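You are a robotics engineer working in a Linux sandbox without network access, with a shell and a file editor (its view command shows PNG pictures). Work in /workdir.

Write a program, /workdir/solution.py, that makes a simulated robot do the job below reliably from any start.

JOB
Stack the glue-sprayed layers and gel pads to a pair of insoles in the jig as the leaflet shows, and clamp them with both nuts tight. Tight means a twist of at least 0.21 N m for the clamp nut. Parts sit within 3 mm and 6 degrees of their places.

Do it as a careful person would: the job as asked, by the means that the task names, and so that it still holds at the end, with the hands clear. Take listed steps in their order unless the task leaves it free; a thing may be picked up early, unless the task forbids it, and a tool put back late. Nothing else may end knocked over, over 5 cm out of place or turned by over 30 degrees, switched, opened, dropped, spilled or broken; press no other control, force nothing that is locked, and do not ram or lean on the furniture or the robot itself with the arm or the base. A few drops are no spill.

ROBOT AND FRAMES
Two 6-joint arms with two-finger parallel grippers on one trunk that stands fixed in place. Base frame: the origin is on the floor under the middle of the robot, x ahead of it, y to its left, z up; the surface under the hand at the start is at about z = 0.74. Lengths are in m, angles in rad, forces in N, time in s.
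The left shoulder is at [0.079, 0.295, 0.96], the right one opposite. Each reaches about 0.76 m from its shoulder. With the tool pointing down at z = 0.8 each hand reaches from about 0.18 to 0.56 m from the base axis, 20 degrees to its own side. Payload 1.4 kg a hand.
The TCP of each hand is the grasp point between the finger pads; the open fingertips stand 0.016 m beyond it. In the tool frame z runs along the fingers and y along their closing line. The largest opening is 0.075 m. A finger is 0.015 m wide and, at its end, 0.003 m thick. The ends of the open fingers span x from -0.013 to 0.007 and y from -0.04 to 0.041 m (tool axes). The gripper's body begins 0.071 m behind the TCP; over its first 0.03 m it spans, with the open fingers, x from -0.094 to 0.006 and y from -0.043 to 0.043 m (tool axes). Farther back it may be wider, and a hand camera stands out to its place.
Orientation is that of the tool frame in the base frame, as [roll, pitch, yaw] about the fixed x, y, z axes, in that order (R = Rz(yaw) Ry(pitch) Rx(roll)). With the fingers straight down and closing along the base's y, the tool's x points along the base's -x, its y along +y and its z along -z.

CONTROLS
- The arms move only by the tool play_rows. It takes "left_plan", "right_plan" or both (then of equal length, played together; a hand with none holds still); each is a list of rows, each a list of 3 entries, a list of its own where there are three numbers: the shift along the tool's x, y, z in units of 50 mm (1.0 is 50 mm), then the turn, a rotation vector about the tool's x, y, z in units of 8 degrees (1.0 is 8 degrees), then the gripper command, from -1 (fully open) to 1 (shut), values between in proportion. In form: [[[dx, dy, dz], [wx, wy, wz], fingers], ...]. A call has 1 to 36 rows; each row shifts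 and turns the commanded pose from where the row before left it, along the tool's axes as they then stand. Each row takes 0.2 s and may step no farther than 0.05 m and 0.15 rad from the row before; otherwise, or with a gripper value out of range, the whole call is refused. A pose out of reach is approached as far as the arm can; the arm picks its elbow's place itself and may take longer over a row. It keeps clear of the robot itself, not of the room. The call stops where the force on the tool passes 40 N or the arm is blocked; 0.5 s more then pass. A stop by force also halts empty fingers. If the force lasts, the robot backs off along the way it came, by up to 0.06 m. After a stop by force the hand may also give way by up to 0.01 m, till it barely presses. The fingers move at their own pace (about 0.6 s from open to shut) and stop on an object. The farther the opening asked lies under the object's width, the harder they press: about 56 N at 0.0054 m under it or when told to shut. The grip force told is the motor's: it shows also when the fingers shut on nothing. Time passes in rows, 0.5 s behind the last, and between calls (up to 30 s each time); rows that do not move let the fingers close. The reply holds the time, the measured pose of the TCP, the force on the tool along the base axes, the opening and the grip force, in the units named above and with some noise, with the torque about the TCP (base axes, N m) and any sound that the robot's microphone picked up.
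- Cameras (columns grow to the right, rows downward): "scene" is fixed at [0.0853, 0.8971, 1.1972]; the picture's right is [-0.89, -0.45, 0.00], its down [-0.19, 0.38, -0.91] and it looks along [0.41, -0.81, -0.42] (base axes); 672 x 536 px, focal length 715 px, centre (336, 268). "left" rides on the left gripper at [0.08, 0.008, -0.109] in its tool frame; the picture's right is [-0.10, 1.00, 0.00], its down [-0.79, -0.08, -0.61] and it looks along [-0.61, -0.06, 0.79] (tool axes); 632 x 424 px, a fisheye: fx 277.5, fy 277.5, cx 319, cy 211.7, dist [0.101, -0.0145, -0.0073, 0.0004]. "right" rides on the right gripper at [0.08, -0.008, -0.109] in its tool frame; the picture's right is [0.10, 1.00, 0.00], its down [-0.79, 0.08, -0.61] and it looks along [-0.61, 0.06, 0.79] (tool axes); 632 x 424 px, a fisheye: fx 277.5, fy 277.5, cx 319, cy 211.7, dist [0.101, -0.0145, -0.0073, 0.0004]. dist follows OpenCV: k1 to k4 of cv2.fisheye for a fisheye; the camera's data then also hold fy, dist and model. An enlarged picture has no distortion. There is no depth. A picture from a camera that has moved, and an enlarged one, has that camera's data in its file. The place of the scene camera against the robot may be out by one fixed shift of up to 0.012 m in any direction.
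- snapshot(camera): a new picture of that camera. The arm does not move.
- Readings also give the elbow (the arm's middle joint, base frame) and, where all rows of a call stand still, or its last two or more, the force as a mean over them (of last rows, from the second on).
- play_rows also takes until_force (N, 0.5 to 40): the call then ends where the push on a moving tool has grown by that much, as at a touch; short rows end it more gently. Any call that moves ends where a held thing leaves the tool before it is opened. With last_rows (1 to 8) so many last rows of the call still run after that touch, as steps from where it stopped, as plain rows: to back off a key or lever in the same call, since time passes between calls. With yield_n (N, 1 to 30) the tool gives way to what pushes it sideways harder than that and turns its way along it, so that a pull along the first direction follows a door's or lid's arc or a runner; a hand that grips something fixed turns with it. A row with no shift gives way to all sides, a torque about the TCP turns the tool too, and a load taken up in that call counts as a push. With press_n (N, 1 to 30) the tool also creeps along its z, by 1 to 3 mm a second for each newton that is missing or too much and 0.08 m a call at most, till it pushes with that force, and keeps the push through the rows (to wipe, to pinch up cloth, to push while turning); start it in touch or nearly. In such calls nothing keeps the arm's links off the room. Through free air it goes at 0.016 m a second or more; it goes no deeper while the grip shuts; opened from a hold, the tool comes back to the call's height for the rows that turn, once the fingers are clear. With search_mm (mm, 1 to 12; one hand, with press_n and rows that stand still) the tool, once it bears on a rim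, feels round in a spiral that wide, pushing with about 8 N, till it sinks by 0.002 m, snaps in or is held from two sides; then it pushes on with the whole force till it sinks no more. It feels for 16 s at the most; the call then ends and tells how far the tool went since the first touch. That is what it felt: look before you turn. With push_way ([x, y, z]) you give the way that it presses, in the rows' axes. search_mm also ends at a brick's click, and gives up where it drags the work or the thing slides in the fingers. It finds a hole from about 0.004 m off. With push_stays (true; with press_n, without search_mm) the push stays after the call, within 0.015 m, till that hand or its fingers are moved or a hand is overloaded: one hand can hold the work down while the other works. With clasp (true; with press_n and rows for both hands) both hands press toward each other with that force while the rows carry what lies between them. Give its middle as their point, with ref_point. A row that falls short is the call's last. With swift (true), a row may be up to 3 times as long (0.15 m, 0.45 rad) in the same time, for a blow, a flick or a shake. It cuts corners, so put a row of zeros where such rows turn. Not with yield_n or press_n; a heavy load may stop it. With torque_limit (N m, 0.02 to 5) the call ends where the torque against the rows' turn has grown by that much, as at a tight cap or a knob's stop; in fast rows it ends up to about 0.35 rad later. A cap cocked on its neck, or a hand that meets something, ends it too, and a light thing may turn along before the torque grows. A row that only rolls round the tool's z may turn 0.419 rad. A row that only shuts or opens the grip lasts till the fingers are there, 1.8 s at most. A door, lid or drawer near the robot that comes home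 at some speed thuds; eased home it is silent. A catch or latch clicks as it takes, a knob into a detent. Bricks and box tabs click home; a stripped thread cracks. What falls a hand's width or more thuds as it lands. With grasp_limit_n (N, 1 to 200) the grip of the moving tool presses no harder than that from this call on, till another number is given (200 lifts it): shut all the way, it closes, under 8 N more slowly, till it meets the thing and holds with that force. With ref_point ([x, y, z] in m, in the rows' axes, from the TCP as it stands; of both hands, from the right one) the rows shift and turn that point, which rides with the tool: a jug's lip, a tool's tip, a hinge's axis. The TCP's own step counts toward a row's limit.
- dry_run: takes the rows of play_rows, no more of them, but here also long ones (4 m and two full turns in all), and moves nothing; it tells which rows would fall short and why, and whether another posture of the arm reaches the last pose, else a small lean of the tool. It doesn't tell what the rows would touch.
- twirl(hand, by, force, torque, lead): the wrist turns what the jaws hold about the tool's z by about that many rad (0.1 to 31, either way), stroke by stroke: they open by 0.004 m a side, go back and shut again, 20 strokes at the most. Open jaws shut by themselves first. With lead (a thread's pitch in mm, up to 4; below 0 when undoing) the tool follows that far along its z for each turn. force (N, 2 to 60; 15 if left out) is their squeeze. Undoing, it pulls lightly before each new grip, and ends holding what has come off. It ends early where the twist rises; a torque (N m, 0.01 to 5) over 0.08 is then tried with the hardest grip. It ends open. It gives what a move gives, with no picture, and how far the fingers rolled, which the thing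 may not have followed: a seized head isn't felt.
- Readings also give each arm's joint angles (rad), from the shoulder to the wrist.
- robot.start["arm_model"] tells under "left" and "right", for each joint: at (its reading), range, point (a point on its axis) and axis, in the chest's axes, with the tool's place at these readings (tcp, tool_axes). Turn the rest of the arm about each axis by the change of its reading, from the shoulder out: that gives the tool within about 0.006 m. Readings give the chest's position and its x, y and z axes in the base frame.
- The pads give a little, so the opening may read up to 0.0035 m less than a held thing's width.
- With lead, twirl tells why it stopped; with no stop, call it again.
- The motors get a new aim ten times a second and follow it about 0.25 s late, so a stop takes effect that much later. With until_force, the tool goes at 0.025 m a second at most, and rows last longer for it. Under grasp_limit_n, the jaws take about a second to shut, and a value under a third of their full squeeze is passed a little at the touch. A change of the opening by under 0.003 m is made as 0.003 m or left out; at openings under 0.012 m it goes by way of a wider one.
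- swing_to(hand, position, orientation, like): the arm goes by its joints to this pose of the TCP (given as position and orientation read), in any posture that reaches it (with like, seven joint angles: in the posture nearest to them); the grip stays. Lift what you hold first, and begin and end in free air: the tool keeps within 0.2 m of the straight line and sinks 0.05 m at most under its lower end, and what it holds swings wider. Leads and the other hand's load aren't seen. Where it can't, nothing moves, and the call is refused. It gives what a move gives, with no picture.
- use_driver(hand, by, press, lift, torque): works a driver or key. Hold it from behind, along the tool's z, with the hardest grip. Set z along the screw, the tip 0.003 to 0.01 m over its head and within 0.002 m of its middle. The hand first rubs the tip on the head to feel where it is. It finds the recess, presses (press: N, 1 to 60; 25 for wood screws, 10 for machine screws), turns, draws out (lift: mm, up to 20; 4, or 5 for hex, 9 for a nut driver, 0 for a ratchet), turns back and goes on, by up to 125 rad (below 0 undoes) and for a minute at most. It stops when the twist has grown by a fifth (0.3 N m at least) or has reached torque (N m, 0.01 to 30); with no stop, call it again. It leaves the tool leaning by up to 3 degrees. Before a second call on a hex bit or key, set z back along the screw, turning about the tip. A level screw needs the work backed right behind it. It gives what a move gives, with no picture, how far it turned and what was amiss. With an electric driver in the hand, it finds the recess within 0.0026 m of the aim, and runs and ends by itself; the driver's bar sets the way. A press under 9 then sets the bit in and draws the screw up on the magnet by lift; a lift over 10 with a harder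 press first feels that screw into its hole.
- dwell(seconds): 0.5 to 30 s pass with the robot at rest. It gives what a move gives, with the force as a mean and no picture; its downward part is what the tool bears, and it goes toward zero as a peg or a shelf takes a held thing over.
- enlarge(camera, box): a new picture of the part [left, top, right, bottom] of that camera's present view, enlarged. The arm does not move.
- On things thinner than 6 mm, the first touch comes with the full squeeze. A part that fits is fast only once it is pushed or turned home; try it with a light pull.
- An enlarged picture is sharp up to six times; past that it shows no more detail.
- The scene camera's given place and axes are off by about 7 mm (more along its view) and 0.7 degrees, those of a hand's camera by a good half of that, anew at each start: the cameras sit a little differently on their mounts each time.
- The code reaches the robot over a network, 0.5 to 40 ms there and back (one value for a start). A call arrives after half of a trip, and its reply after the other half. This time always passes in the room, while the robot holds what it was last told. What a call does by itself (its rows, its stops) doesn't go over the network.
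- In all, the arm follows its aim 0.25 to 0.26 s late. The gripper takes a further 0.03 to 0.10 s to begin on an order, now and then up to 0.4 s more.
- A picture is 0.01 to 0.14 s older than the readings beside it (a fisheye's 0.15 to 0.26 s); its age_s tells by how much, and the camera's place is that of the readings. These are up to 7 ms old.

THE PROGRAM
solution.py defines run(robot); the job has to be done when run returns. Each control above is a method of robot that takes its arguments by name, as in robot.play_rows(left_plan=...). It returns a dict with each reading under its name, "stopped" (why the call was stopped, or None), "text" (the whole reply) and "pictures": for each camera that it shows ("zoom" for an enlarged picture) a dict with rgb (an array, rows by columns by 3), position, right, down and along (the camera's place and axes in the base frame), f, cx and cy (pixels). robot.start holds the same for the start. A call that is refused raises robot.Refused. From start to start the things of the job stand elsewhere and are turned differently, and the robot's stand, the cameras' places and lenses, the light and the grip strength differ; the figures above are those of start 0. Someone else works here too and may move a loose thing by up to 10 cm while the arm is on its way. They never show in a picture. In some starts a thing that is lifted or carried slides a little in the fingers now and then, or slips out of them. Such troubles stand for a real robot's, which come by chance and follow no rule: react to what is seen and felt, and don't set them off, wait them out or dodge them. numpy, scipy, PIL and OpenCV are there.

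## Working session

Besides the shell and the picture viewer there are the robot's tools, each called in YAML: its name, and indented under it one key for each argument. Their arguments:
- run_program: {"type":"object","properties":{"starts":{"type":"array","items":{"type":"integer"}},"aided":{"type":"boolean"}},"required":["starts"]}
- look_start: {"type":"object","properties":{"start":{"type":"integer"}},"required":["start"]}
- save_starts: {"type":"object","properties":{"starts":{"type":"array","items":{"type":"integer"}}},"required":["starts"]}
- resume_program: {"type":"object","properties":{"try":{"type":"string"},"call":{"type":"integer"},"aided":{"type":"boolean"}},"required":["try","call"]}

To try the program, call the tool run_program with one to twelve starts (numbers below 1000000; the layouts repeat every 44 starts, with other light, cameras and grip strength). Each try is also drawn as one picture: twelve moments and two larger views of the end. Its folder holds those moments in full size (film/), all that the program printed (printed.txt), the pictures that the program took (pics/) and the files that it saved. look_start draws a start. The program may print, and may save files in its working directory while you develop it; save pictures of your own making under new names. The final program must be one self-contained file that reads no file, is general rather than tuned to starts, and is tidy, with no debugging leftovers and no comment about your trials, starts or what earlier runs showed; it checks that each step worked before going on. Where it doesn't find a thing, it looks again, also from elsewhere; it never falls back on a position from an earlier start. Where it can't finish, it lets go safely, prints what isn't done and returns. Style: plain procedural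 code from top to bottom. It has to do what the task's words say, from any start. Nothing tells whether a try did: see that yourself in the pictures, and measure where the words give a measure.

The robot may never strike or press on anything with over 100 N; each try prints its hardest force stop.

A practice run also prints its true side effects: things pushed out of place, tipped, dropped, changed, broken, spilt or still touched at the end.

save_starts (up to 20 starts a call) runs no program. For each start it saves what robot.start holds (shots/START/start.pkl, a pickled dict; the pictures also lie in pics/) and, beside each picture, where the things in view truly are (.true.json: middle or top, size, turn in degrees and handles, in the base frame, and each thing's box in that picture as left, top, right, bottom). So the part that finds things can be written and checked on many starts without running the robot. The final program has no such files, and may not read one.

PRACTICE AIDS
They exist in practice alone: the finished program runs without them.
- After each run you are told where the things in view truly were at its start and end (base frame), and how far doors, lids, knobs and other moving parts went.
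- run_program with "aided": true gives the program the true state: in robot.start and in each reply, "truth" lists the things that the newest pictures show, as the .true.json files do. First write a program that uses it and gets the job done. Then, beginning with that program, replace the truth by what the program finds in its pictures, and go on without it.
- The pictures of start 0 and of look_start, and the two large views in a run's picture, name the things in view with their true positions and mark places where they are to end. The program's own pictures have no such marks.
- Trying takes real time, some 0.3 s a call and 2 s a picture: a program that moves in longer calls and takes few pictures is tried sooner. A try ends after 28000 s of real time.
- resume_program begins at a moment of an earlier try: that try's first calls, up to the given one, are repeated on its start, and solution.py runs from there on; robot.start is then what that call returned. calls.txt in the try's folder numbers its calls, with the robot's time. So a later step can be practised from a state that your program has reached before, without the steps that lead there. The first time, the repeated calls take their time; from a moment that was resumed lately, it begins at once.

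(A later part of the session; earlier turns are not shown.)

```bash
cd /workdir; cat src/steps.py
```

```text
# ---------------------------------------------------------------- the lay-up

LEVEL = {"board": 14, "foam": 17, "cover": 22, "block": 25, "bar": 39, "nut": 47}


def seat(name):
    """Where a layer, block or pad belongs."""
    side, kind = name.split()
    if kind in CUT_OUTS:
        x, y = CUT_OUTS[kind]
        return THINGS[side + " foam"]["pose"] @ flat(x * MM, y * SIDE[side] * MM, 0)
    return THINGS["jig"]["pose"] @ flat(NEST[0] * MM, NEST[1] * SIDE[side] * MM, LEVEL[kind] * MM)


def over_nest(name, ahead, height, pitch):
    """A layer's pose with its heel that far ahead of its seat and that high over the table (mm), toe raised."""
    return pitched(seat(name) @ frame((ahead * MM, 0, (height - LEVEL[kind_of(name)]) * MM)), -0.09, pitch * DEG)


def lay_sole(robot, hand, name):
    """Lays a layer or a press block between the pins of its nest, heel first."""
    side, kind = name.split()
    if ARMS[hand]["holds"] != name:
        x, y, yaw = np.multiply(WAIST, (MM, SIDE[side] * MM, SIDE[side] * DEG))
        places = [flat(x, y, 4 * MM if kind == "block" else -1.5 * MM, yaw + back) for back in (0, np.pi)]
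        pick(robot, hand, name, *choose_grasp(hand, name, places, [seat(name) @ frame((0.008, 0, 0))]))
    travel(robot, hand, holding_at(hand, over_nest(name, 3, 44, 4)))
    check_load(robot, hand)
    for k in range(5):
        off = offset(name, over_nest(name, 3, 39, 4))
        heel, ball = off[1] + off[5] * DEG * np.array([-90, 40])
        LOG('hover', k, off, heel, ball)
        if abs(heel) < 1.5 and abs(ball) < 0.8 and abs(off[0]) < 3:
            break
        nudge(robot, hand, holding_at(hand, over_nest(name, 3, 39, 4)))
    way = [(3, 30.5, 4, SLOW), (-3, 30.5, 4, SLOW / 2), (0, LEVEL[kind] + (1 if kind == "block" else 2.5), 0, SLOW / 2)]
    move(robot, hand, *[(holding_at(hand, over_nest(name, *stop)), pace) for *stop, pace in way])
    check_load(robot, hand)
    ends = apply(THINGS[name]["pose"], [(0.09, 0, 0), (-0.09, 0, 0)])[:, 2] - TABLE
    LOG('DOWN', name, offset(name, seat(name)), ends * 1000)
    if ends.max() > (PIN_TOP - 3) * MM:
        raise Mishap(f"the {name} has caught on a pin")
    let_go(robot, hand, "jig")
    THINGS[name]["pose"] = seat(name)
    rise(robot, hand)
    view = look(robot, hand, {name: lying(2 * MM, 0.02)})
    off = offset(name, seat(name))
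    LOG('PLACED', name, off, view["seen"][name])
    if not shows(view, name, 0.6) or np.hypot(*off[:2]) > 3 or abs(off[5]) > 4:
        lose(name)
        raise Mishap(f"the {name} doesn't lie flat in its nest")


def facing(hand, pose, symmetry):
    """The pose of a thing that looks the same that many times round, turned to point away from the arm."""
    return pose @ flat(0, 0, 0, 2 * np.pi / symmetry * np.round(
        (radial(hand, pose[:3, 3]) / 2 - yaw_of(pose)) * symmetry / (2 * np.pi)))


def over_cut_out(hand, name, ahead, height, pitch):
    """A pad's pose with its near edge that far ahead of its place and above it (mm), far edge raised."""
    place = facing(hand, seat(name), 2) @ frame((ahead * MM, 0, height * MM))
    return pitched(place, -PAD_SIZE[kind_of(name)][0] / 2 * MM, pitch * DEG)


def touching(hand, point):
    """The least tilted tool pose with the fingertips on the point."""
    for tilt in np.arange(0, 48, 2) * DEG:
        pose = tips_at(flat(*point, radial(hand, point) / 2), tilt)
        if reaches(hand, [frame((0.012, 0, 0)) @ pose]):
            return pose
    raise Mishap(f"the {hand} hand doesn't reach {np.round(point, 3)}")


def is_seated(robot, hand, name):
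    """Whether a pad lies flush in its cut-out; if not, finds how it leans on the rim or lies on the foam."""
    pad, (length, width) = THINGS[name], PAD_SIZE[kind_of(name)]
    spin = 1 if length > width else 1e-6
    pad["pose"] = seat(name)
    view = look(robot, hand, {pad["on"]: lying(1 * MM, 0.01)}, zoom=middle_of(name))
    home = seat(name)

    def best(guesses, spread, reach):
        results = []
        for pad["pose"] in guesses:
            count, share = fit([view], THINGS, [name], {name: spread}, STEADY / 1000, reach)[0][name]
            results.append(((share - 0.5) * count, share, pad["pose"]))
        return max(results, key=lambda result: result[0])[1:]

    ways = [np.array([np.cos(angle), np.sin(angle), 0]) for angle in np.arange(12) * np.pi / 6]
    flush = best([home @ frame(0.5 * MM * way) for way in ways], lying(0.4 * MM, 0.02 * spin), (5, 3, 3))[0]
    pad["pose"] = raised(home, 5 * MM)
    guesses = [search([view], THINGS, [name], pad["pose"], [0.018, 0.018, 0, 0, 0, 0.4 * spin])[0] @ pad["pose"]]
    for way in ways:
        lean = np.arcsin(5 / (width + (length - width) * abs(way[0])))
        guesses += [home @ frame((out * way + [0, 0, 2.5]) * MM, turn(np.cross(way, (0, 0, lean)))) for out in (1, 3)]
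    proud, pad["pose"] = best(guesses, np.array([0.7 * MM, 0.7 * MM, 0.1 * MM, 0.015, 0.015, 0.04 * spin]), (12, 7, 4, 3))
    LOG('PAD', name, flush, proud, offset(name, home))
    if flush > max(0.7, proud - 0.15):
        pad["pose"] = home
        return True
    if proud < 0.65:
        lose(name)
        raise Mishap(f"the {name} isn't at its cut-out")
    return False


def push_in(robot, hand, name):
    """Pushes the raised edge of a leaning pad off the rim of its cut-out, and presses the pad home."""
    goal, (length, width) = apply(seat(name), (0, 0, 5 * MM)), PAD_SIZE[kind_of(name)]
    way = unit((goal - middle_of(name) + 0.02 * THINGS[name]["pose"][:3, 2]) * [1, 1, 0])
    end = goal - seat(name)[:3, 0] * (way @ seat(name)[:3, 0]) ** 3 * (length - width) / 2 * MM
    rim = touching(hand, end - way * width / 2 * MM)

    def tips(inward, height):
        return frame((inward * way + [0, 0, height]) * MM) @ rim

    ARMS[hand]["opening"] = 0
    move(robot, hand, (tips(-14, 14), EASY), (tips(-14, 2.5), SLOW))
    settle(robot, hand, tips(-14, 1.5), (2, 2, 1.2))
    bear(robot, hand, [(tips(inward, 1.2), 0.2 * way) for inward in (-11, -8, -5, -2)])
    LOG('pushed', miss(hand, tips(0, 0)), way)
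    move(robot, hand, (tips(-9, 3), SLOW), (tips(-4, 12), SLOW), (tips(5, 10), SLOW))
    bear(robot, hand, [(tips(5, height), [0, 0, -force]) for height, force in ((6, 0), (3, 0), (0, 1), (0, 2.5), (0, 2.5))])
    LOG('pressed', miss(hand, tips(5, 0)))
    move(robot, hand, (tips(5, 25), EASY))
    set_fingers(robot, hand, 0.04)


def dip_pad(robot, hand, name):
    """Dips the held pad's near edge into its cut-out and draws it against the wall; returns whether it has caught."""
    pitch = 20
    place = over_cut_out(hand, name, 0, 0, 0)

    def go(steps):
        bear(robot, hand, [(holding_at(hand, over_cut_out(hand, name, ahead, height, pitch)), place[:3, :3] @ [-back, 0, -down])
                           for ahead, height, back, down in steps])
        edge = [-PAD_SIZE[kind_of(name)][0] / 2 * MM, 0, 0]
        LOG('pad', (apply(inverse(place) @ THINGS[name]["pose"], edge) - edge) / MM)
        return (apply(inverse(place) @ THINGS[name]["pose"], edge) - edge) / MM

    move(robot, hand, (holding_at(hand, over_cut_out(hand, name, 4.5, 11, pitch)), EASY))
    check_load(robot, hand, {name.split()[0] + " foam": lying(1 * MM, 0.01)})
    settle(robot, hand, holding_at(hand, over_cut_out(hand, name, 4.5, 8, pitch)), (1.5, 1.2, 4))
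    ahead, aside, height = go([(4.5, 5, 0, 0), (4.5, 3, 0, 0), (4.5, 1.5, 0, 0.2)])
    if height > 3:
        ahead, aside, height = go([(4.5, 1, 0, 0.6)] * 2)
    if ahead < 1.5 or abs(aside) > 2.5:
        return False
    for pull in (0.5, 0.9):
        ahead, aside, height = go([(2, min(height, 1.5) - 0.3, pull / 2, 0.2), (0, min(height, 1.5) - 0.5, pull, 0.2)])
        if ahead < 2.2:
            break
    return ahead > -1.5


def lay_pad(robot, hand, name):
    """Sets a pad into its cut-out, near edge first, and sees to it that it lies flush."""
    if ARMS[hand]["holds"] != name:
        THINGS[name]["pose"] = facing(hand, THINGS[name]["pose"], 2)
        goals = [over_cut_out(hand, name, 10, 0, 20)]
        pick(robot, hand, name, *choose_grasp(hand, name, [flat(2.5 * MM, 0, 1.2 * MM)], goals))
    travel(robot, hand, holding_at(hand, over_cut_out(hand, name, 4.5, 25, 20)))
    for _ in range(3):
        if dip_pad(robot, hand, name):
            break
    let_go(robot, hand, name.split()[0] + " foam")
    move(robot, hand, (raised(tool_pose(hand), 0.025), EASY))
    for _ in range(4):
        if is_seated(robot, hand, name):
            return
        if lean_of(name) < 4 * DEG:
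            break
        push_in(robot, hand, name)
    raise Mishap(f"the {name} doesn't lie flush in its cut-out")


# ---------------------------------------------------------------- the clamp

# The twist (N m) at which a nut counts as tight; the wrist's friction makes up 0.1 to 0.15 of the reading.
FULL_TWIST = 0.62
NUT_ROOM = 0.054


def stud_top(hand):
    """The top of the stud on the hand's side."""
    tops = apply(THINGS["jig"]["pose"], np.array([(0, STUD_Y, STUD_TOP), (0, -STUD_Y, STUD_TOP)]) * MM)
    return tops[np.argmax(tops[:, 1] * SIDE[hand])]


def watch_bar(robot, hand, view):
    """Measures the held bar with the other hand's camera too: its own looks along it and can't tell its ends."""
    arm, bar = ARMS[hand], THINGS["bar"]
    views = [look(robot, OTHER[hand]), view]
    shift_thing("bar", search(views[:1], THINGS, ["bar"], bar["pose"], [0.012, 0.002, 0.002, 0, 0.02, 0])[0])
    views[1]["free"][views[1]["size"][1] // 2:] = 0
    seen = fit(views, THINGS, ["bar"], {"bar": loose(2 * MM, 0.02)}, STEADY / 100)[0]
    LOG('WATCH', seen, difference(inverse(tool_pose(hand)) @ bar["pose"], arm["grip"]) / loose(MM, DEG))
    SHOW(views[0])
    arm["grip"] = inverse(tool_pose(hand)) @ bar["pose"]
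    square_up(hand)


def wiggle_down(robot, hand, goal):
    """Wiggles the held bar or nut, where it catches on a stud's top or shoulder, down to the goal."""
    name = ARMS[hand]["holds"]
    pattern = [(1, 0, 0), (-1, 0, 0), (0, 1, 0), (0, -1, 0), (0.5, 0, 1), (-0.5, 0, -1), (0, 0, 0)]
    ways = np.vstack([np.linspace(a, b, 4)[1:] for a, b in zip([(0, 0, 0)] + pattern, pattern)])
    for size in (1, 1.5, 2, 1.5):
        height = offset(name, goal)[2]
        if height < 2 or (size == 2 and height > 20):
            break
        bear(robot, hand, [(holding_at(hand, goal @ flat(x * MM, y * MM, max(height - 0.35 * k, 0) * MM, yaw * 0.01)),
                            goal[:3, :3] @ [0.5 * x, 0.5 * y, -0.7]) for k, (x, y, yaw) in enumerate(size * ways)])
        LOG('wiggle', offset(name, goal))
    off = offset(name, goal)
    if np.hypot(*off[:2]) > 3.5 or off[2] > 3.5:
        raise Mishap(f"the {name} hasn't gone down over the stud")


def slip_on(robot, hand, top, turned, bore, lean, depth):
    """Puts the held thing's bore over a stud: leaning, it catches the stud's rim, and is righted while it bears on it."""
    name = ARMS[hand]["holds"]

    def pose(ahead, height, pitch):
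        return holding_at(hand, pitched(top @ frame((ahead * MM, 0, height * MM)), -bore / 2 * MM, pitch * DEG) @ turned)

    travel(robot, hand, pose(-3.5, 12, lean))
    for height in (12, 3):
        if height < 12:
            move(robot, hand, (pose(-3.5, height, lean), SLOW))
        view = check_load(robot, hand)
        if name == "bar":
            watch_bar(robot, hand, view)
    settle(robot, hand, pose(-3.5, 2, lean), (1.3, 1.2, 2.5))
    for steps in ([(-3.5, 0, lean, 0, 0), (-3.5, -1.5, lean, 0, 0.5), (-3.5, -1.6, lean, 0, 0.8)],
                  [(0, -1.5, lean, 1.4, 1.4)] * 2,
                  [(0, -2, pitch, 0.8, 1.4) for pitch in np.linspace(lean, 0, 7)[1:]],
                  [(0, height, 0, 0, 1) for height in np.linspace(-3, -min(depth, 14), 5)]):
        bear(robot, hand, [(pose(*stop), top[:3, :3] @ [ahead, 0, -down]) for *stop, ahead, down in steps])
        LOG('slip', offset(name, top))
    wiggle_down(robot, hand, raised(top @ turned, -depth * MM))


def take_bar(robot, hand, goals):
    """Takes the bar by its middle; returns the one of the goals (either way round) that the grasp leads to."""
    bar = THINGS["bar"]
    if bar["pose"][:3, 0] @ (bar["pose"][:3, 3] - ARM_BASE[hand]) < 0:
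        bar["pose"] = bar["pose"] @ flat(0, 0, 0, np.pi)
    pick(robot, hand, "bar", *choose_grasp(hand, "bar", [flat(0, 0, 1.5 * MM)], goals))


def lay_bar(robot, hand, name):
    """Puts the bar over both studs and down on the blocks."""
    top = facing(hand, raised(THINGS["jig"]["pose"], STUD_TOP * MM), 2)
    turned = flat(0, 0, 0, -SIDE[hand] * np.pi / 2)
    goal = raised(top @ turned, (LEVEL["bar"] - STUD_TOP) * MM)
    if ARMS[hand]["holds"] != name:
        take_bar(robot, hand, [frame((0.008, 0, 0)) @ goal])
    if np.any(np.abs(offset(name, goal)) > (6, 4, 13, 10, 8, 2)):
        other = OTHER[hand]
        travel(robot, other, in_reach(other, tool_at(stud_top(other) + [-0.03, 0.07 * SIDE[other], 0.04], SIDE[other] * 45 * DEG)))
        slip_on(robot, hand, top, turned, BAR_HOLE, 18, STUD_TOP - LEVEL["bar"])
    else:
        wiggle_down(robot, hand, goal)
    let_go(robot, hand, "jig")
    THINGS[name]["pose"] = raised(goal, offset(name, goal)[2] * MM)
    rise(robot, hand)
    view = look(robot, hand, {name: np.array([0.5 * MM, 0.5 * MM, 3 * MM, 0.04, 0.01, 0.01])})
    ends = (apply(THINGS[name]["pose"], [(0.09, 0, 0), (-0.09, 0, 0)])[:, 2] - goal[2, 3]) / MM
    LOG('PLACED', name, offset(name, goal), ends, view["seen"][name])
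    if not shows(view, name, 0.6):
        lose(name)
    if not shows(view, name, 0.6) or ends.mean() > 3 or ends.max() > 4.5:
        raise Mishap("the bar doesn't lie on the blocks")


def round_nut(name, heading, tilt, depth=4.5):
    """The tool pose that has a nut's head between the fingers, their tips that far (mm) past its middle."""
    return tool_at(middle_of(name), heading, tilt) @ frame((0, 0, depth * MM) - TIP)


def stroke_range(hand):
    """A tilt, and the headings between which the hand can turn a nut on its stud at that tilt."""
    top = stud_top(hand)
    ranges = []
    for tilt in np.arange(0, 34, 4) * DEG:
        ends = []
        for way in (-1, 1):
            headings = radial(hand, top) + way * np.arange(0, 100, 5) * DEG
            free = [reaches(hand, [tool_at(top + [0.004, 0, 0.003], heading, tilt)]) for heading in headings]
            ends.append(headings[max(np.argmin(free + [False]) - 1, 0)])
        ranges.append((ends[1] - ends[0] - 2 * tilt, tilt, *ends))
    return max(ranges)[1:]


def circle(robot, hand, name, heading, tilt, pace, press=0, **options):
    """Takes the tool round the axis of a nut on its stud to the heading, by pace (rad) a row."""
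    start = radial(hand, middle_of(name))
    start += wrap(heading_of(tool_pose(hand)) - start)
    shares = np.cumsum([0.3, 0.7] + [1] * int(max(abs(heading - start) / pace - 1, 0)) + [0.7, 0.3])
    headings = start + (heading - start) * shares / shares[-1]
    path = [link_angles(hand)] + [reached_by(hand, round_nut(name, each, tilt)) for each in headings]
    commands = lead(hand, path, [give(hand, q, [0, 0, -press]) for q in path], swift=pace > 0.14)
    return play(robot, {hand: commands}, swift=pace > 0.14, **options)


def nut_height(robot, hand, name):
    """Looks at a nut on its stud; returns its height (mm) over the table."""
    nut = THINGS[name]
    nut.update(on="jig", pose=flat(*stud_top(hand)[:2], nut["pose"][2, 3]))
    free = {name: np.array([2 * MM] * 3 + [1e-6, 1e-6, 0.2]), "bar": loose(0.5 * MM, 0.01)}
    view = look(robot, hand, free)
    refit(view, name, nut["pose"], [0.002, 0.002, 0.01, 0, 0, 0.27], free[name])
    LOG('NUT', view["seen"][name], (nut["pose"][:3, 3] - [*stud_top(hand)[:2], TABLE]) * 1000, THINGS["jig"]["pose"][:2, 3] * 1000, yaw_of(THINGS["jig"]["pose"]) / DEG, lean_of("bar") / DEG, (THINGS["bar"]["pose"][2, 3] - TABLE) * 1000)
    if not shows(view, name, 0.5):
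        lose(name)
        raise Mishap(f"the {name} isn't on its stud")
    return (nut["pose"][2, 3] - TABLE) / MM


def grip_nut(robot, hand, name, heading, tilt, squeeze):
    settle(robot, hand, round_nut(name, heading, tilt), (3, 3.5, 2.5))
    set_fingers(robot, hand, 0, grasp_limit_n=squeeze)
    if not feels(hand, name):
        raise Mishap(f"the fingers missed the {name} on its stud")


def stroke(robot, hand, name, heading, tilt, careful):
    """Turns the gripped nut on to the heading and lets go; returns whether it ran freely."""
    options = {"pace": 0.13, "torque_limit": 0.3} if careful else {"pace": 0.26}
    try:
        reply = circle(robot, hand, name, heading, tilt, press=1, **options)
        LOG('stroke', ARMS[hand]["width"] * 1000, np.array(reply[hand + "_force"]), reply[hand + "_moment"][2], miss(hand, round_nut(name, heading, tilt)))
        free = True
    except Mishap:
        free = False
    set_fingers(robot, hand, NUT_ROOM)
    if careful or not free:
        swing(robot, hand, at_rest(hand, link_angles(hand)))
    return free


def is_tight(robot, hand, name, heading, tilt):
    """Turns a nut on in small steps with the hardest grip; returns whether it bears the full twist."""
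    grip_nut(robot, hand, name, heading, tilt, 200)
    twists = []
    for k in range(24):
        here, there = [reached_by(hand, round_nut(name, heading - 0.03 * step, tilt)) for step in (k, k + 1)]
        twist = play(robot, {hand: [ARMS[hand]["command"] + there - here] * 2})[hand + "_moment"][2]
        twists.append(twist)
        if twist > FULL_TWIST or (k > 6 and twist < 0.18):
            break
    LOG('TWISTS', twists)
    set_fingers(robot, hand, NUT_ROOM)
    return twist > FULL_TWIST


def run_down(robot, hand, name, goal):
    """Turns a nut down its stud, stroke by stroke, to the goal (mm over the table) or until it is tight."""
    tilt, low, high = stroke_range(hand)
    free = not THINGS[name].get("tight")
    if np.linalg.norm(miss(hand, round_nut(name, high, tilt))) > 12:
        ARMS[hand]["opening"] = NUT_ROOM
        travel(robot, hand, raised(round_nut(name, (low + 2 * high) / 3, tilt), 0.02))
        nut_height(robot, hand, name)
        move(robot, hand, (round_nut(name, (low + 2 * high) / 3, tilt), SLOW))
    for count in range(int(14 * np.pi * 2 / (high - low))):
        heading = high if free else (low + 2 * high) / 3
        circle(robot, hand, name, heading, tilt, 0.38)
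        if count % 2 == 0 or not free:
            height = nut_height(robot, hand, name)
            if height < goal:
                return
        if not free and is_tight(robot, hand, name, heading, tilt):
            if height > LEVEL["nut"] + 3:
                raise Unfinished(f"the {name} jams on its stud")
            THINGS[name]["tight"] = True
            return
        grip_nut(robot, hand, name, heading, tilt, 30)
        free = stroke(robot, hand, name, low, tilt, careful=height < LEVEL["nut"] + 2.5)
    raise Unfinished(f"the {name} doesn't come tight")


def start_nut(robot, hand, name):
    """Sets a nut on its stud and runs it down until it is just clear of the bar."""
    nut, (tilt, low, high) = THINGS[name], stroke_range(hand)
    off = offset(name, frame(stud_top(hand)))
    if ARMS[hand]["holds"] or np.hypot(*off[:2]) > 4 or off[2] > -4:
        if ARMS[hand]["holds"] or lean_of(name) > 7 * DEG:
            stand_nut(robot, hand, name, apply(THINGS[hand + " tray"]["pose"], (-0.19, -0.04 * SIDE[hand], TRAY_TOP * MM)))
        nut["pose"] = flat(*nut["pose"][:3, 3], radial(hand, middle_of(name)))
        pick(robot, hand, name, inverse(nut["pose"]) @ round_nut(name, yaw_of(nut["pose"]), tilt, 6.5))
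        slip_on(robot, hand, flat(*stud_top(hand), 0.35 * low + 0.65 * high), np.eye(4), NUT_BORE, 16, 8)
        nut.update(on="jig", pose=flat(*nut["pose"][:3, 3]))
        ARMS[hand]["holds"] = None
        stroke(robot, hand, name, low, tilt, careful=True)
    run_down(robot, hand, name, LEVEL["nut"] + 4)


def tighten_nut(robot, hand, name):
    run_down(robot, hand, name, 0)


def stand_nut(robot, hand, name, spot):
    """Stands a nut upright at the spot."""
    nut = THINGS[name]
    if ARMS[hand]["holds"] != name:
        lean = lean_of(name)
        if lean < 7 * DEG:
            heading = radial(hand, middle_of(name)) / 2
        else:
            heading = np.arctan2(-nut["pose"][1, 2], -nut["pose"][0, 2])
        nut["pose"] = pitched(flat(*middle_of(name), heading), 0, lean) @ frame((0, 0, -HEAD_MIDDLE))
        tilts = [tilt for tilt in np.arange(-20, 46, 5) * DEG if reaches(hand, [round_nut(name, heading, tilt, 6.5)])]
        if not tilts:
            raise Mishap(f"the {hand} hand can't reach the {name}")
        tilt = min(tilts, key=lambda tilt: abs(tilt - lean))
        LOG('nut grasp', heading / DEG, tilt / DEG, lean / DEG)
        pick(robot, hand, name, inverse(nut["pose"]) @ round_nut(name, heading, tilt, 6.5))
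    for lean in np.arange(0, 100, 5) * DEG:
        height = max(BOSS_WIDTH / 2 * np.sin(lean), NUT_WIDTH / 2 * np.sin(lean) - BOSS_HEIGHT * np.cos(lean))
        pose = pitched(flat(*spot + [0, 0, height * MM]), 0, lean)
        if reaches(hand, [holding_at(hand, pose)]) and holding_at(hand, pose)[0, 2] > -np.sin(27 * DEG):
            break
    LOG('nut lean left', lean / DEG)
    put_down(robot, hand, pose)
    THINGS[name]["pose"] = flat(*nut["pose"][:2, 3], spot[2])
    move(robot, hand, (raised(tool_pose(hand), 0.03), EASY))
    view = look(robot, hand, {name: lying(2 * MM, 0.05)})
    LOG('STOOD', name, view["seen"][name], (nut["pose"][:3, 3] - spot) * 1000)
    if not shows(view, name, 0.6):
        lose(name)
        raise Mishap(f"the {name} doesn't stand upright")


# ---------------------------------------------------------------- bringing the jig into reach and back

def set_aside(robot, hand, name):
    """Moves the bar or a nut from the jig's way to the table beside a tray."""
    tray = THINGS[hand + " tray"]["pose"]
    if name == "bar":
        spot = tray @ frame((-0.11, 0.26 * SIDE[hand], 0))
        if ARMS[hand]["holds"] != name:
            take_bar(robot, hand, [spot])
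        put_down(robot, hand, spot)
    elif ARMS[hand]["holds"] or abs(middle_of(name)[1] - THINGS["jig"]["pose"][1, 3]) < 0.15:
        stand_nut(robot, hand, name, apply(tray, (-0.2, 0.2 * SIDE[hand], 0)))


def haul(robot, way):
    """Moves both hands, and the jig with them, along the way; each pushes as hard as it takes to keep up.

    They keep a slight clockwise twist, so that they can't slacken a nut.
    """
    starts = {hand: tool_pose(hand) @ flat(0, 0, 0, 0.03) for hand in HANDS}
    forces = {hand: 4.0 for hand in HANDS}
    shares = np.linspace(0, 1, int(np.linalg.norm(way) / 0.004) + 2)[1:]
    for part in np.array_split(shares, len(shares) // 6 + 1) + [shares[-1:]]:
        play(robot, {hand: bearing(hand, [(frame(share * way) @ starts[hand], forces[hand] * unit(way)) for share in part])
                     for hand in HANDS})
        gone = {hand: apply(tool_pose(hand), TIP) - apply(starts[hand], TIP) for hand in HANDS}
        LOG('haul', part[-1] * way * 1000, {hand: gone[hand] * 1000 for hand in HANDS}, forces)
        for hand in HANDS:
            forces[hand] = np.clip(forces[hand] + 100 * (part[-1] * way - gone[hand]) @ unit(way), 0, 14)
    shift_thing("jig", frame((gone["left"] + gone["right"]) * [0.5, 0.5, 0]))


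def refind_jig(robot):
    """Measures where the jig has got to."""
    for hand in HANDS:
        rise(robot, hand)
    stand_by(robot, "right")
    travel(robot, "left", in_reach("left", tool_at(THINGS["jig"]["pose"][:3, 3] + [-0.02, 0.12, 0.14], -30 * DEG, 15 * DEG)))
    view, names = take_view(robot, "left"), carried_by("jig")
    fit([view], THINGS, [name for name in THINGS if name not in names], {}, ROUGH, (7, 4, 3))
    for spread in ([0.03, 0.02, 0, 0, 0, 0.12], [0.005, 0.005, 0, 0, 0, 0.03]):
        shift_thing("jig", search([view], THINGS, names, THINGS["jig"]["pose"], spread)[0])
    seen = fit([view], THINGS, list(THINGS), {"jig": lying(0.005, 0.05)}, ROUGH)[0]
    LOG('JIG AT', THINGS["jig"]["pose"][:2, 3] * 1000, yaw_of(THINGS["jig"]["pose"]) / DEG, seen["jig"])
    SHOW(view)
    if matched({name: seen[name] for name in names}) < 0.5:
        raise Unfinished("the jig isn't found")
    return view


def slide_jig(robot, first, name):
    """Slides the jig to its goal with both hands, by a nut or an outer stud or pin on each side."""
    jig, rods = THINGS[name], THINGS[name]["shape"]["rods"]
    way = jig["goal"] - jig["pose"][:3, 3]
    for hand in (first, OTHER[first]):
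        tops = apply(jig["pose"], rods[:, [0, 1, 4]])
        spot, opening, squeeze = tops[np.argmax(tops @ [-0.2, SIDE[hand], 0])] - [0, 0, 0.014], 0.03, 30
        if THINGS[hand + " nut"]["on"] == "jig":
            spot, opening, squeeze = middle_of(hand + " nut") - [0, 0, 0.007], 0.048, 20
        hold = inverse(jig["pose"]) @ flat(*spot, radial(hand, spot))
        grasp = choose_grasp(hand, "jig", [hold], [frame(way) @ jig["pose"]])[0]
        ARMS[hand]["opening"] = opening
        travel(robot, hand, raised(jig["pose"] @ grasp, 0.025))
        look(robot, hand)
        move(robot, hand, (jig["pose"] @ grasp, SLOW))
        settle(robot, hand, jig["pose"] @ grasp, (2, 2, 2))
        set_fingers(robot, hand, 0, grasp_limit_n=squeeze)
        LOG('GRIP rod', ARMS[hand]["width"] * 1000)
    haul(robot, way)
    play(robot, {hand: rows_between(hand, ARMS[hand]["command"], at_rest(hand, link_angles(hand))) for hand in HANDS})
    for hand in HANDS:
        set_fingers(robot, hand, ARMS[hand]["width"] + 0.024)
    refind_jig(robot)
    if np.linalg.norm(jig["goal"] - jig["pose"][:3, 3]) > 0.025:
        raise Mishap("the jig hasn't come along")


def working_place():
    """Where in its lane the jig has to stand for the hands to work on all of it from above."""
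    x, y, z = THINGS["jig"]["pose"][:3, 3]
    across = abs(y) + ARM_BASE["left"][1] - STUD_Y * MM
    near = ARM_BASE["left"][0] + np.sqrt(0.485 ** 2 - across ** 2)
    return np.array([x if x < near + 0.015 else max(near, x - 0.13), y, z])


# ---------------------------------------------------------------- the job

def recover(robot):
    """After a mishap, finds out whether the hands still have their loads."""
    note_reply(robot.dwell(seconds=1))
    for hand, arm in ARMS.items():
        name = arm["holds"]
        if name and not feels(hand, name):
            arm["holds"] = None
            lose(name)
        if not arm["holds"] and arm["opening"] == 0:
            set_fingers(robot, hand, min(arm["width"] + 0.015, 0.075))


def do(robot, step, hand, name):
    """Does one step with one thing, trying again after a mishap."""
    for attempt in range(8):
        try:
            if attempt:
                recover(robot)
            stand_by(robot, OTHER[hand])
            locate(robot, hand, name)
            step(robot, hand, name)
            CHECK(name)
            return
        except (Mishap, robot.Refused) as mishap:
            print(f"Trying again: {mishap}")
            LOG('MISHAP', mishap)
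    raise Unfinished(f"the {name} isn't in place")


def make_room(robot):
    jig = THINGS["jig"]["pose"][:3, 3]
    for name, form, y in (("bar", bar_shape(), 0), ("left nut", nut_shape(), 0.17), ("right nut", nut_shape(), -0.14)):
        THINGS[name] = {"shape": form, "pose": frame(jig + [-0.19, y, 0])}
        lose(name)
    place = working_place()
    if place[0] < jig[0]:
        for hand, name in (("left", "left nut"), ("right", "right nut"), ("right", "bar")):
            do(robot, set_aside, hand, name)
        THINGS["jig"]["goal"] = place
        do(robot, slide_jig, "left", "jig")
        CHECK('pulled')


def assemble(robot):
    for kind in ("board", "foam", "arch", "heel", "toe", "ball", "cover", "block"):
        for hand in HANDS:
            if THINGS[f"{hand} {kind}"]["on"] not in ("jig", hand + " foam"):
                do(robot, lay_pad if kind in PAD_SIZE else lay_sole, hand, f"{hand} {kind}")
    if THINGS["bar"]["on"] != "jig":
        do(robot, lay_bar, "right", "bar")
    for hand in HANDS:
        if THINGS[hand + " nut"]["on"] != "jig":
            do(robot, start_nut, hand, hand + " nut")
    for hand in ("right", "left", "right"):
        do(robot, tighten_nut, hand, hand + " nut")


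def withdraw(robot):
    """Puts back what a hand still holds, and takes both hands clear of the work."""
    for hand, arm in ARMS.items():
        for _ in range(2):
            try:
                recover(robot)
                if arm["holds"]:
                    travel(robot, hand, holding_at(hand, raised(THINGS[arm["holds"]]["taken from"], 2 * MM)))
                    let_go(robot, hand)
                rise(robot, hand)
                if hand + " tray" in THINGS:
                    stand_by(robot, hand)
                break
            except (Mishap, Unfinished, robot.Refused) as mishap:
                print(f"The {hand} hand isn't clear yet: {mishap}")


def run(robot):
    try:
        survey(robot)
        CHECK('survey')
        home = THINGS["jig"]["pose"][:3, 3]
        make_room(robot)
        assemble(robot)
        print("The insoles are laid up and both nuts are tight.")
        if np.linalg.norm(home - THINGS["jig"]["pose"][:3, 3]) > 0.03:
            THINGS["jig"]["goal"] = home - [0.01, 0, 0]
            do(robot, slide_jig, "left", "jig")
    except (Unfinished, Mishap, robot.Refused) as problem:
        print(f"Not done: {problem}")
        LOG('UNFINISHED', problem)
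    withdraw(robot)
```

```bash
cd /workdir; cat src/handle.py
```

```text
# ---------------------------------------------------------------- picking up and letting go

TIP_HALF = 5.5 * MM
WAIST = (-37, -4, 10)
# The opening read in the grip (mm), the room added for going down round the thing (mm) and the squeeze (N).
GRIPS = {"board": (48.3, 12, 10), "foam": (48.3, 12, 10), "cover": (48.3, 12, 10), "block": (47.5, 18, 40),
         "heel": (27.2, 13, 15), "arch": (15.2, 13, 15), "ball": (31.2, 13, 15), "toe": (19.2, 13, 15),
         "bar": (21, 15, 25), "nut": (28, 15, 30)}


def tips_at(place, tilt):
    """The tool pose with the fingertips' middle over the place, their lowest corner level with it."""
    lean = frame((0, 0, TIP_HALF * abs(np.sin(tilt))), pointing(0, tilt))
    return place @ lean @ frame(-TIP)


def pitched(pose, x, angle):
    """The pose with its far end raised by turning it about its own point x."""
    return pose @ frame((x, 0, 0), turn((0, -angle, 0))) @ frame((-x, 0, 0))


def offset(name, pose):
    """Shift (mm) and turn (degrees) of a thing from a pose, in the axes of that pose."""
    return difference(inverse(pose) @ THINGS[name]["pose"], np.eye(4)) / loose(MM, DEG)


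def reaches(hand, poses):
    """Whether the hand gets to these poses from above."""
    return all(joints_for(hand, raised(pose, dz), 0.07) is not None for pose in poses for dz in (0, 0.05))


def choose_grasp(hand, name, places, goals):
    """The least tilted tool pose, at one of the places in the thing's frame, that can bring it to the goals.

    Also returns the twist that the closing fingers have to give the thing where the wrist doesn't turn far enough.
    """
    for angle in np.array([0, 6, -6, 12, -12, 18, -18]) * DEG:
        for tilt in np.arange(0, 48, 2) * DEG:
            for place in places:
                twist, grasp = place @ flat(0, 0, 0, angle) @ inverse(place), tips_at(place, tilt)
                if reaches(hand, [pose @ grasp for pose in [THINGS[name]["pose"] @ twist, *goals]]):
                    LOG('grasp', name, tilt / DEG, angle / DEG)
                    return grasp, twist
    raise Mishap(f"the {hand} hand can't reach the {name} and its place")


def feels(hand, name):
    return abs(ARMS[hand]["width"] / MM - GRIPS[kind_of(name)][0]) < (2.5 if is_small(name) else 5)


def pick(robot, hand, name, grasp, twist=np.eye(4)):
    """Takes a thing, with the tool at the grasp (a pose in the thing's frame)."""
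    arm, thing = ARMS[hand], THINGS[name]
    width, room, squeeze = GRIPS[kind_of(name)]
    arm["opening"] = (width + room) * MM
    travel(robot, hand, raised(thing["pose"] @ twist @ grasp, thing["shape"]["slabs"][0]["z"][1] + 0.012))
    spread = lying(2 * MM, 1e-6 if kind_of(name) in ("heel", "ball", "toe") else 0.03)
    view = look(robot, hand, {name: spread})
    refit(view, name, thing["pose"], 6 * spread * (spread > 1e-5), spread)
    LOG('BEFORE', name, view["seen"][name])
    if not shows(view, name):
        lose(name)
        raise Mishap(f"the {name} isn't where it was")
    move(robot, hand, (thing["pose"] @ twist @ grasp, SLOW))
    settle(robot, hand, thing["pose"] @ twist @ grasp, (1.5, 2, 0.8) if is_small(name) else (4, 2.5, 1.5))
    set_fingers(robot, hand, 0, grasp_limit_n=squeeze)
    LOG('GRIP', name, arm["width"] * 1000)
    if not feels(hand, name):
        set_fingers(robot, hand, (width + room) * MM)
        lose(name)
        raise Mishap(f"the fingers missed the {name}")
    grip = inverse(tool_pose(hand)) @ thing["pose"] @ twist
    arm.update(holds=name, grasp=grasp, grip=frame((0, -apply(grip @ grasp, TIP)[1], 0)) @ grip)
    thing.update({"on": hand, "taken from": thing["pose"]})


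def holding_at(hand, pose):
    """The tool pose that puts the held thing at the pose."""
    return pose @ inverse(ARMS[hand]["grip"])


def square_up(hand):
    """Keeps of a held thing's shift and turn in the grip only what two flat fingers leave free."""
    arm = ARMS[hand]
    top = np.array([0, 0, THINGS[arm["holds"]]["shape"]["slabs"][0]["z"][1]])
    pitch = turn_vector((arm["grip"] @ arm["grasp"])[:3, :3]) * [0, 1, 0]
    arm["grip"] = frame(apply(arm["grip"], top), turn(pitch) @ arm["grasp"][:3, :3].T) @ frame(-top)
    note_joints(hand, arm["joints"])


def check_load(robot, hand, beside=None):
    """Measures how the held thing sits in the fingers, also where it has slid in them."""
    arm, name = ARMS[hand], ARMS[hand]["holds"]
    free = {name: loose(2 * MM, 0.03), **(beside or {})}
    view = look(robot, hand, free)
    refit(view, name, tool_pose(hand) @ frame(0.8 * TIP), [0.012, 0.002, 0.006, 0.04, 0.3, 0.1], free[name])
    if is_small(name) or name == "bar":
        square_up(hand)
    LOG('LOAD', name, view["seen"][name], difference(arm["grip"] @ arm["grasp"] @ frame(TIP), frame(TIP)) / loose(MM, DEG), arm["width"] * 1000)
    if not (feels(hand, name) and shows(view, name, 0.45)):
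        raise Mishap(f"the {name} doesn't sit right in the fingers")
    return view


def let_go(robot, hand, support=None, room=8):
    name = ARMS[hand]["holds"]
    THINGS[name]["on"], ARMS[hand]["holds"] = support, None
    set_fingers(robot, hand, min(ARMS[hand]["width"] + room * MM, 0.075))


def put_down(robot, hand, pose):
    """Sets the held thing down on the table or a tray."""
    name = ARMS[hand]["holds"]
    travel(robot, hand, holding_at(hand, raised(pose, 0.02)))
    check_load(robot, hand)
    move(robot, hand, (holding_at(hand, raised(pose, -1 * MM)), SLOW))
    LOG('PUT', name, offset(name, pose))
    let_go(robot, hand, room=14)
    THINGS[name]["pose"] = frame(np.r_[THINGS[name]["pose"][:2, 3], pose[2, 3]], pose[:3, :3])
```

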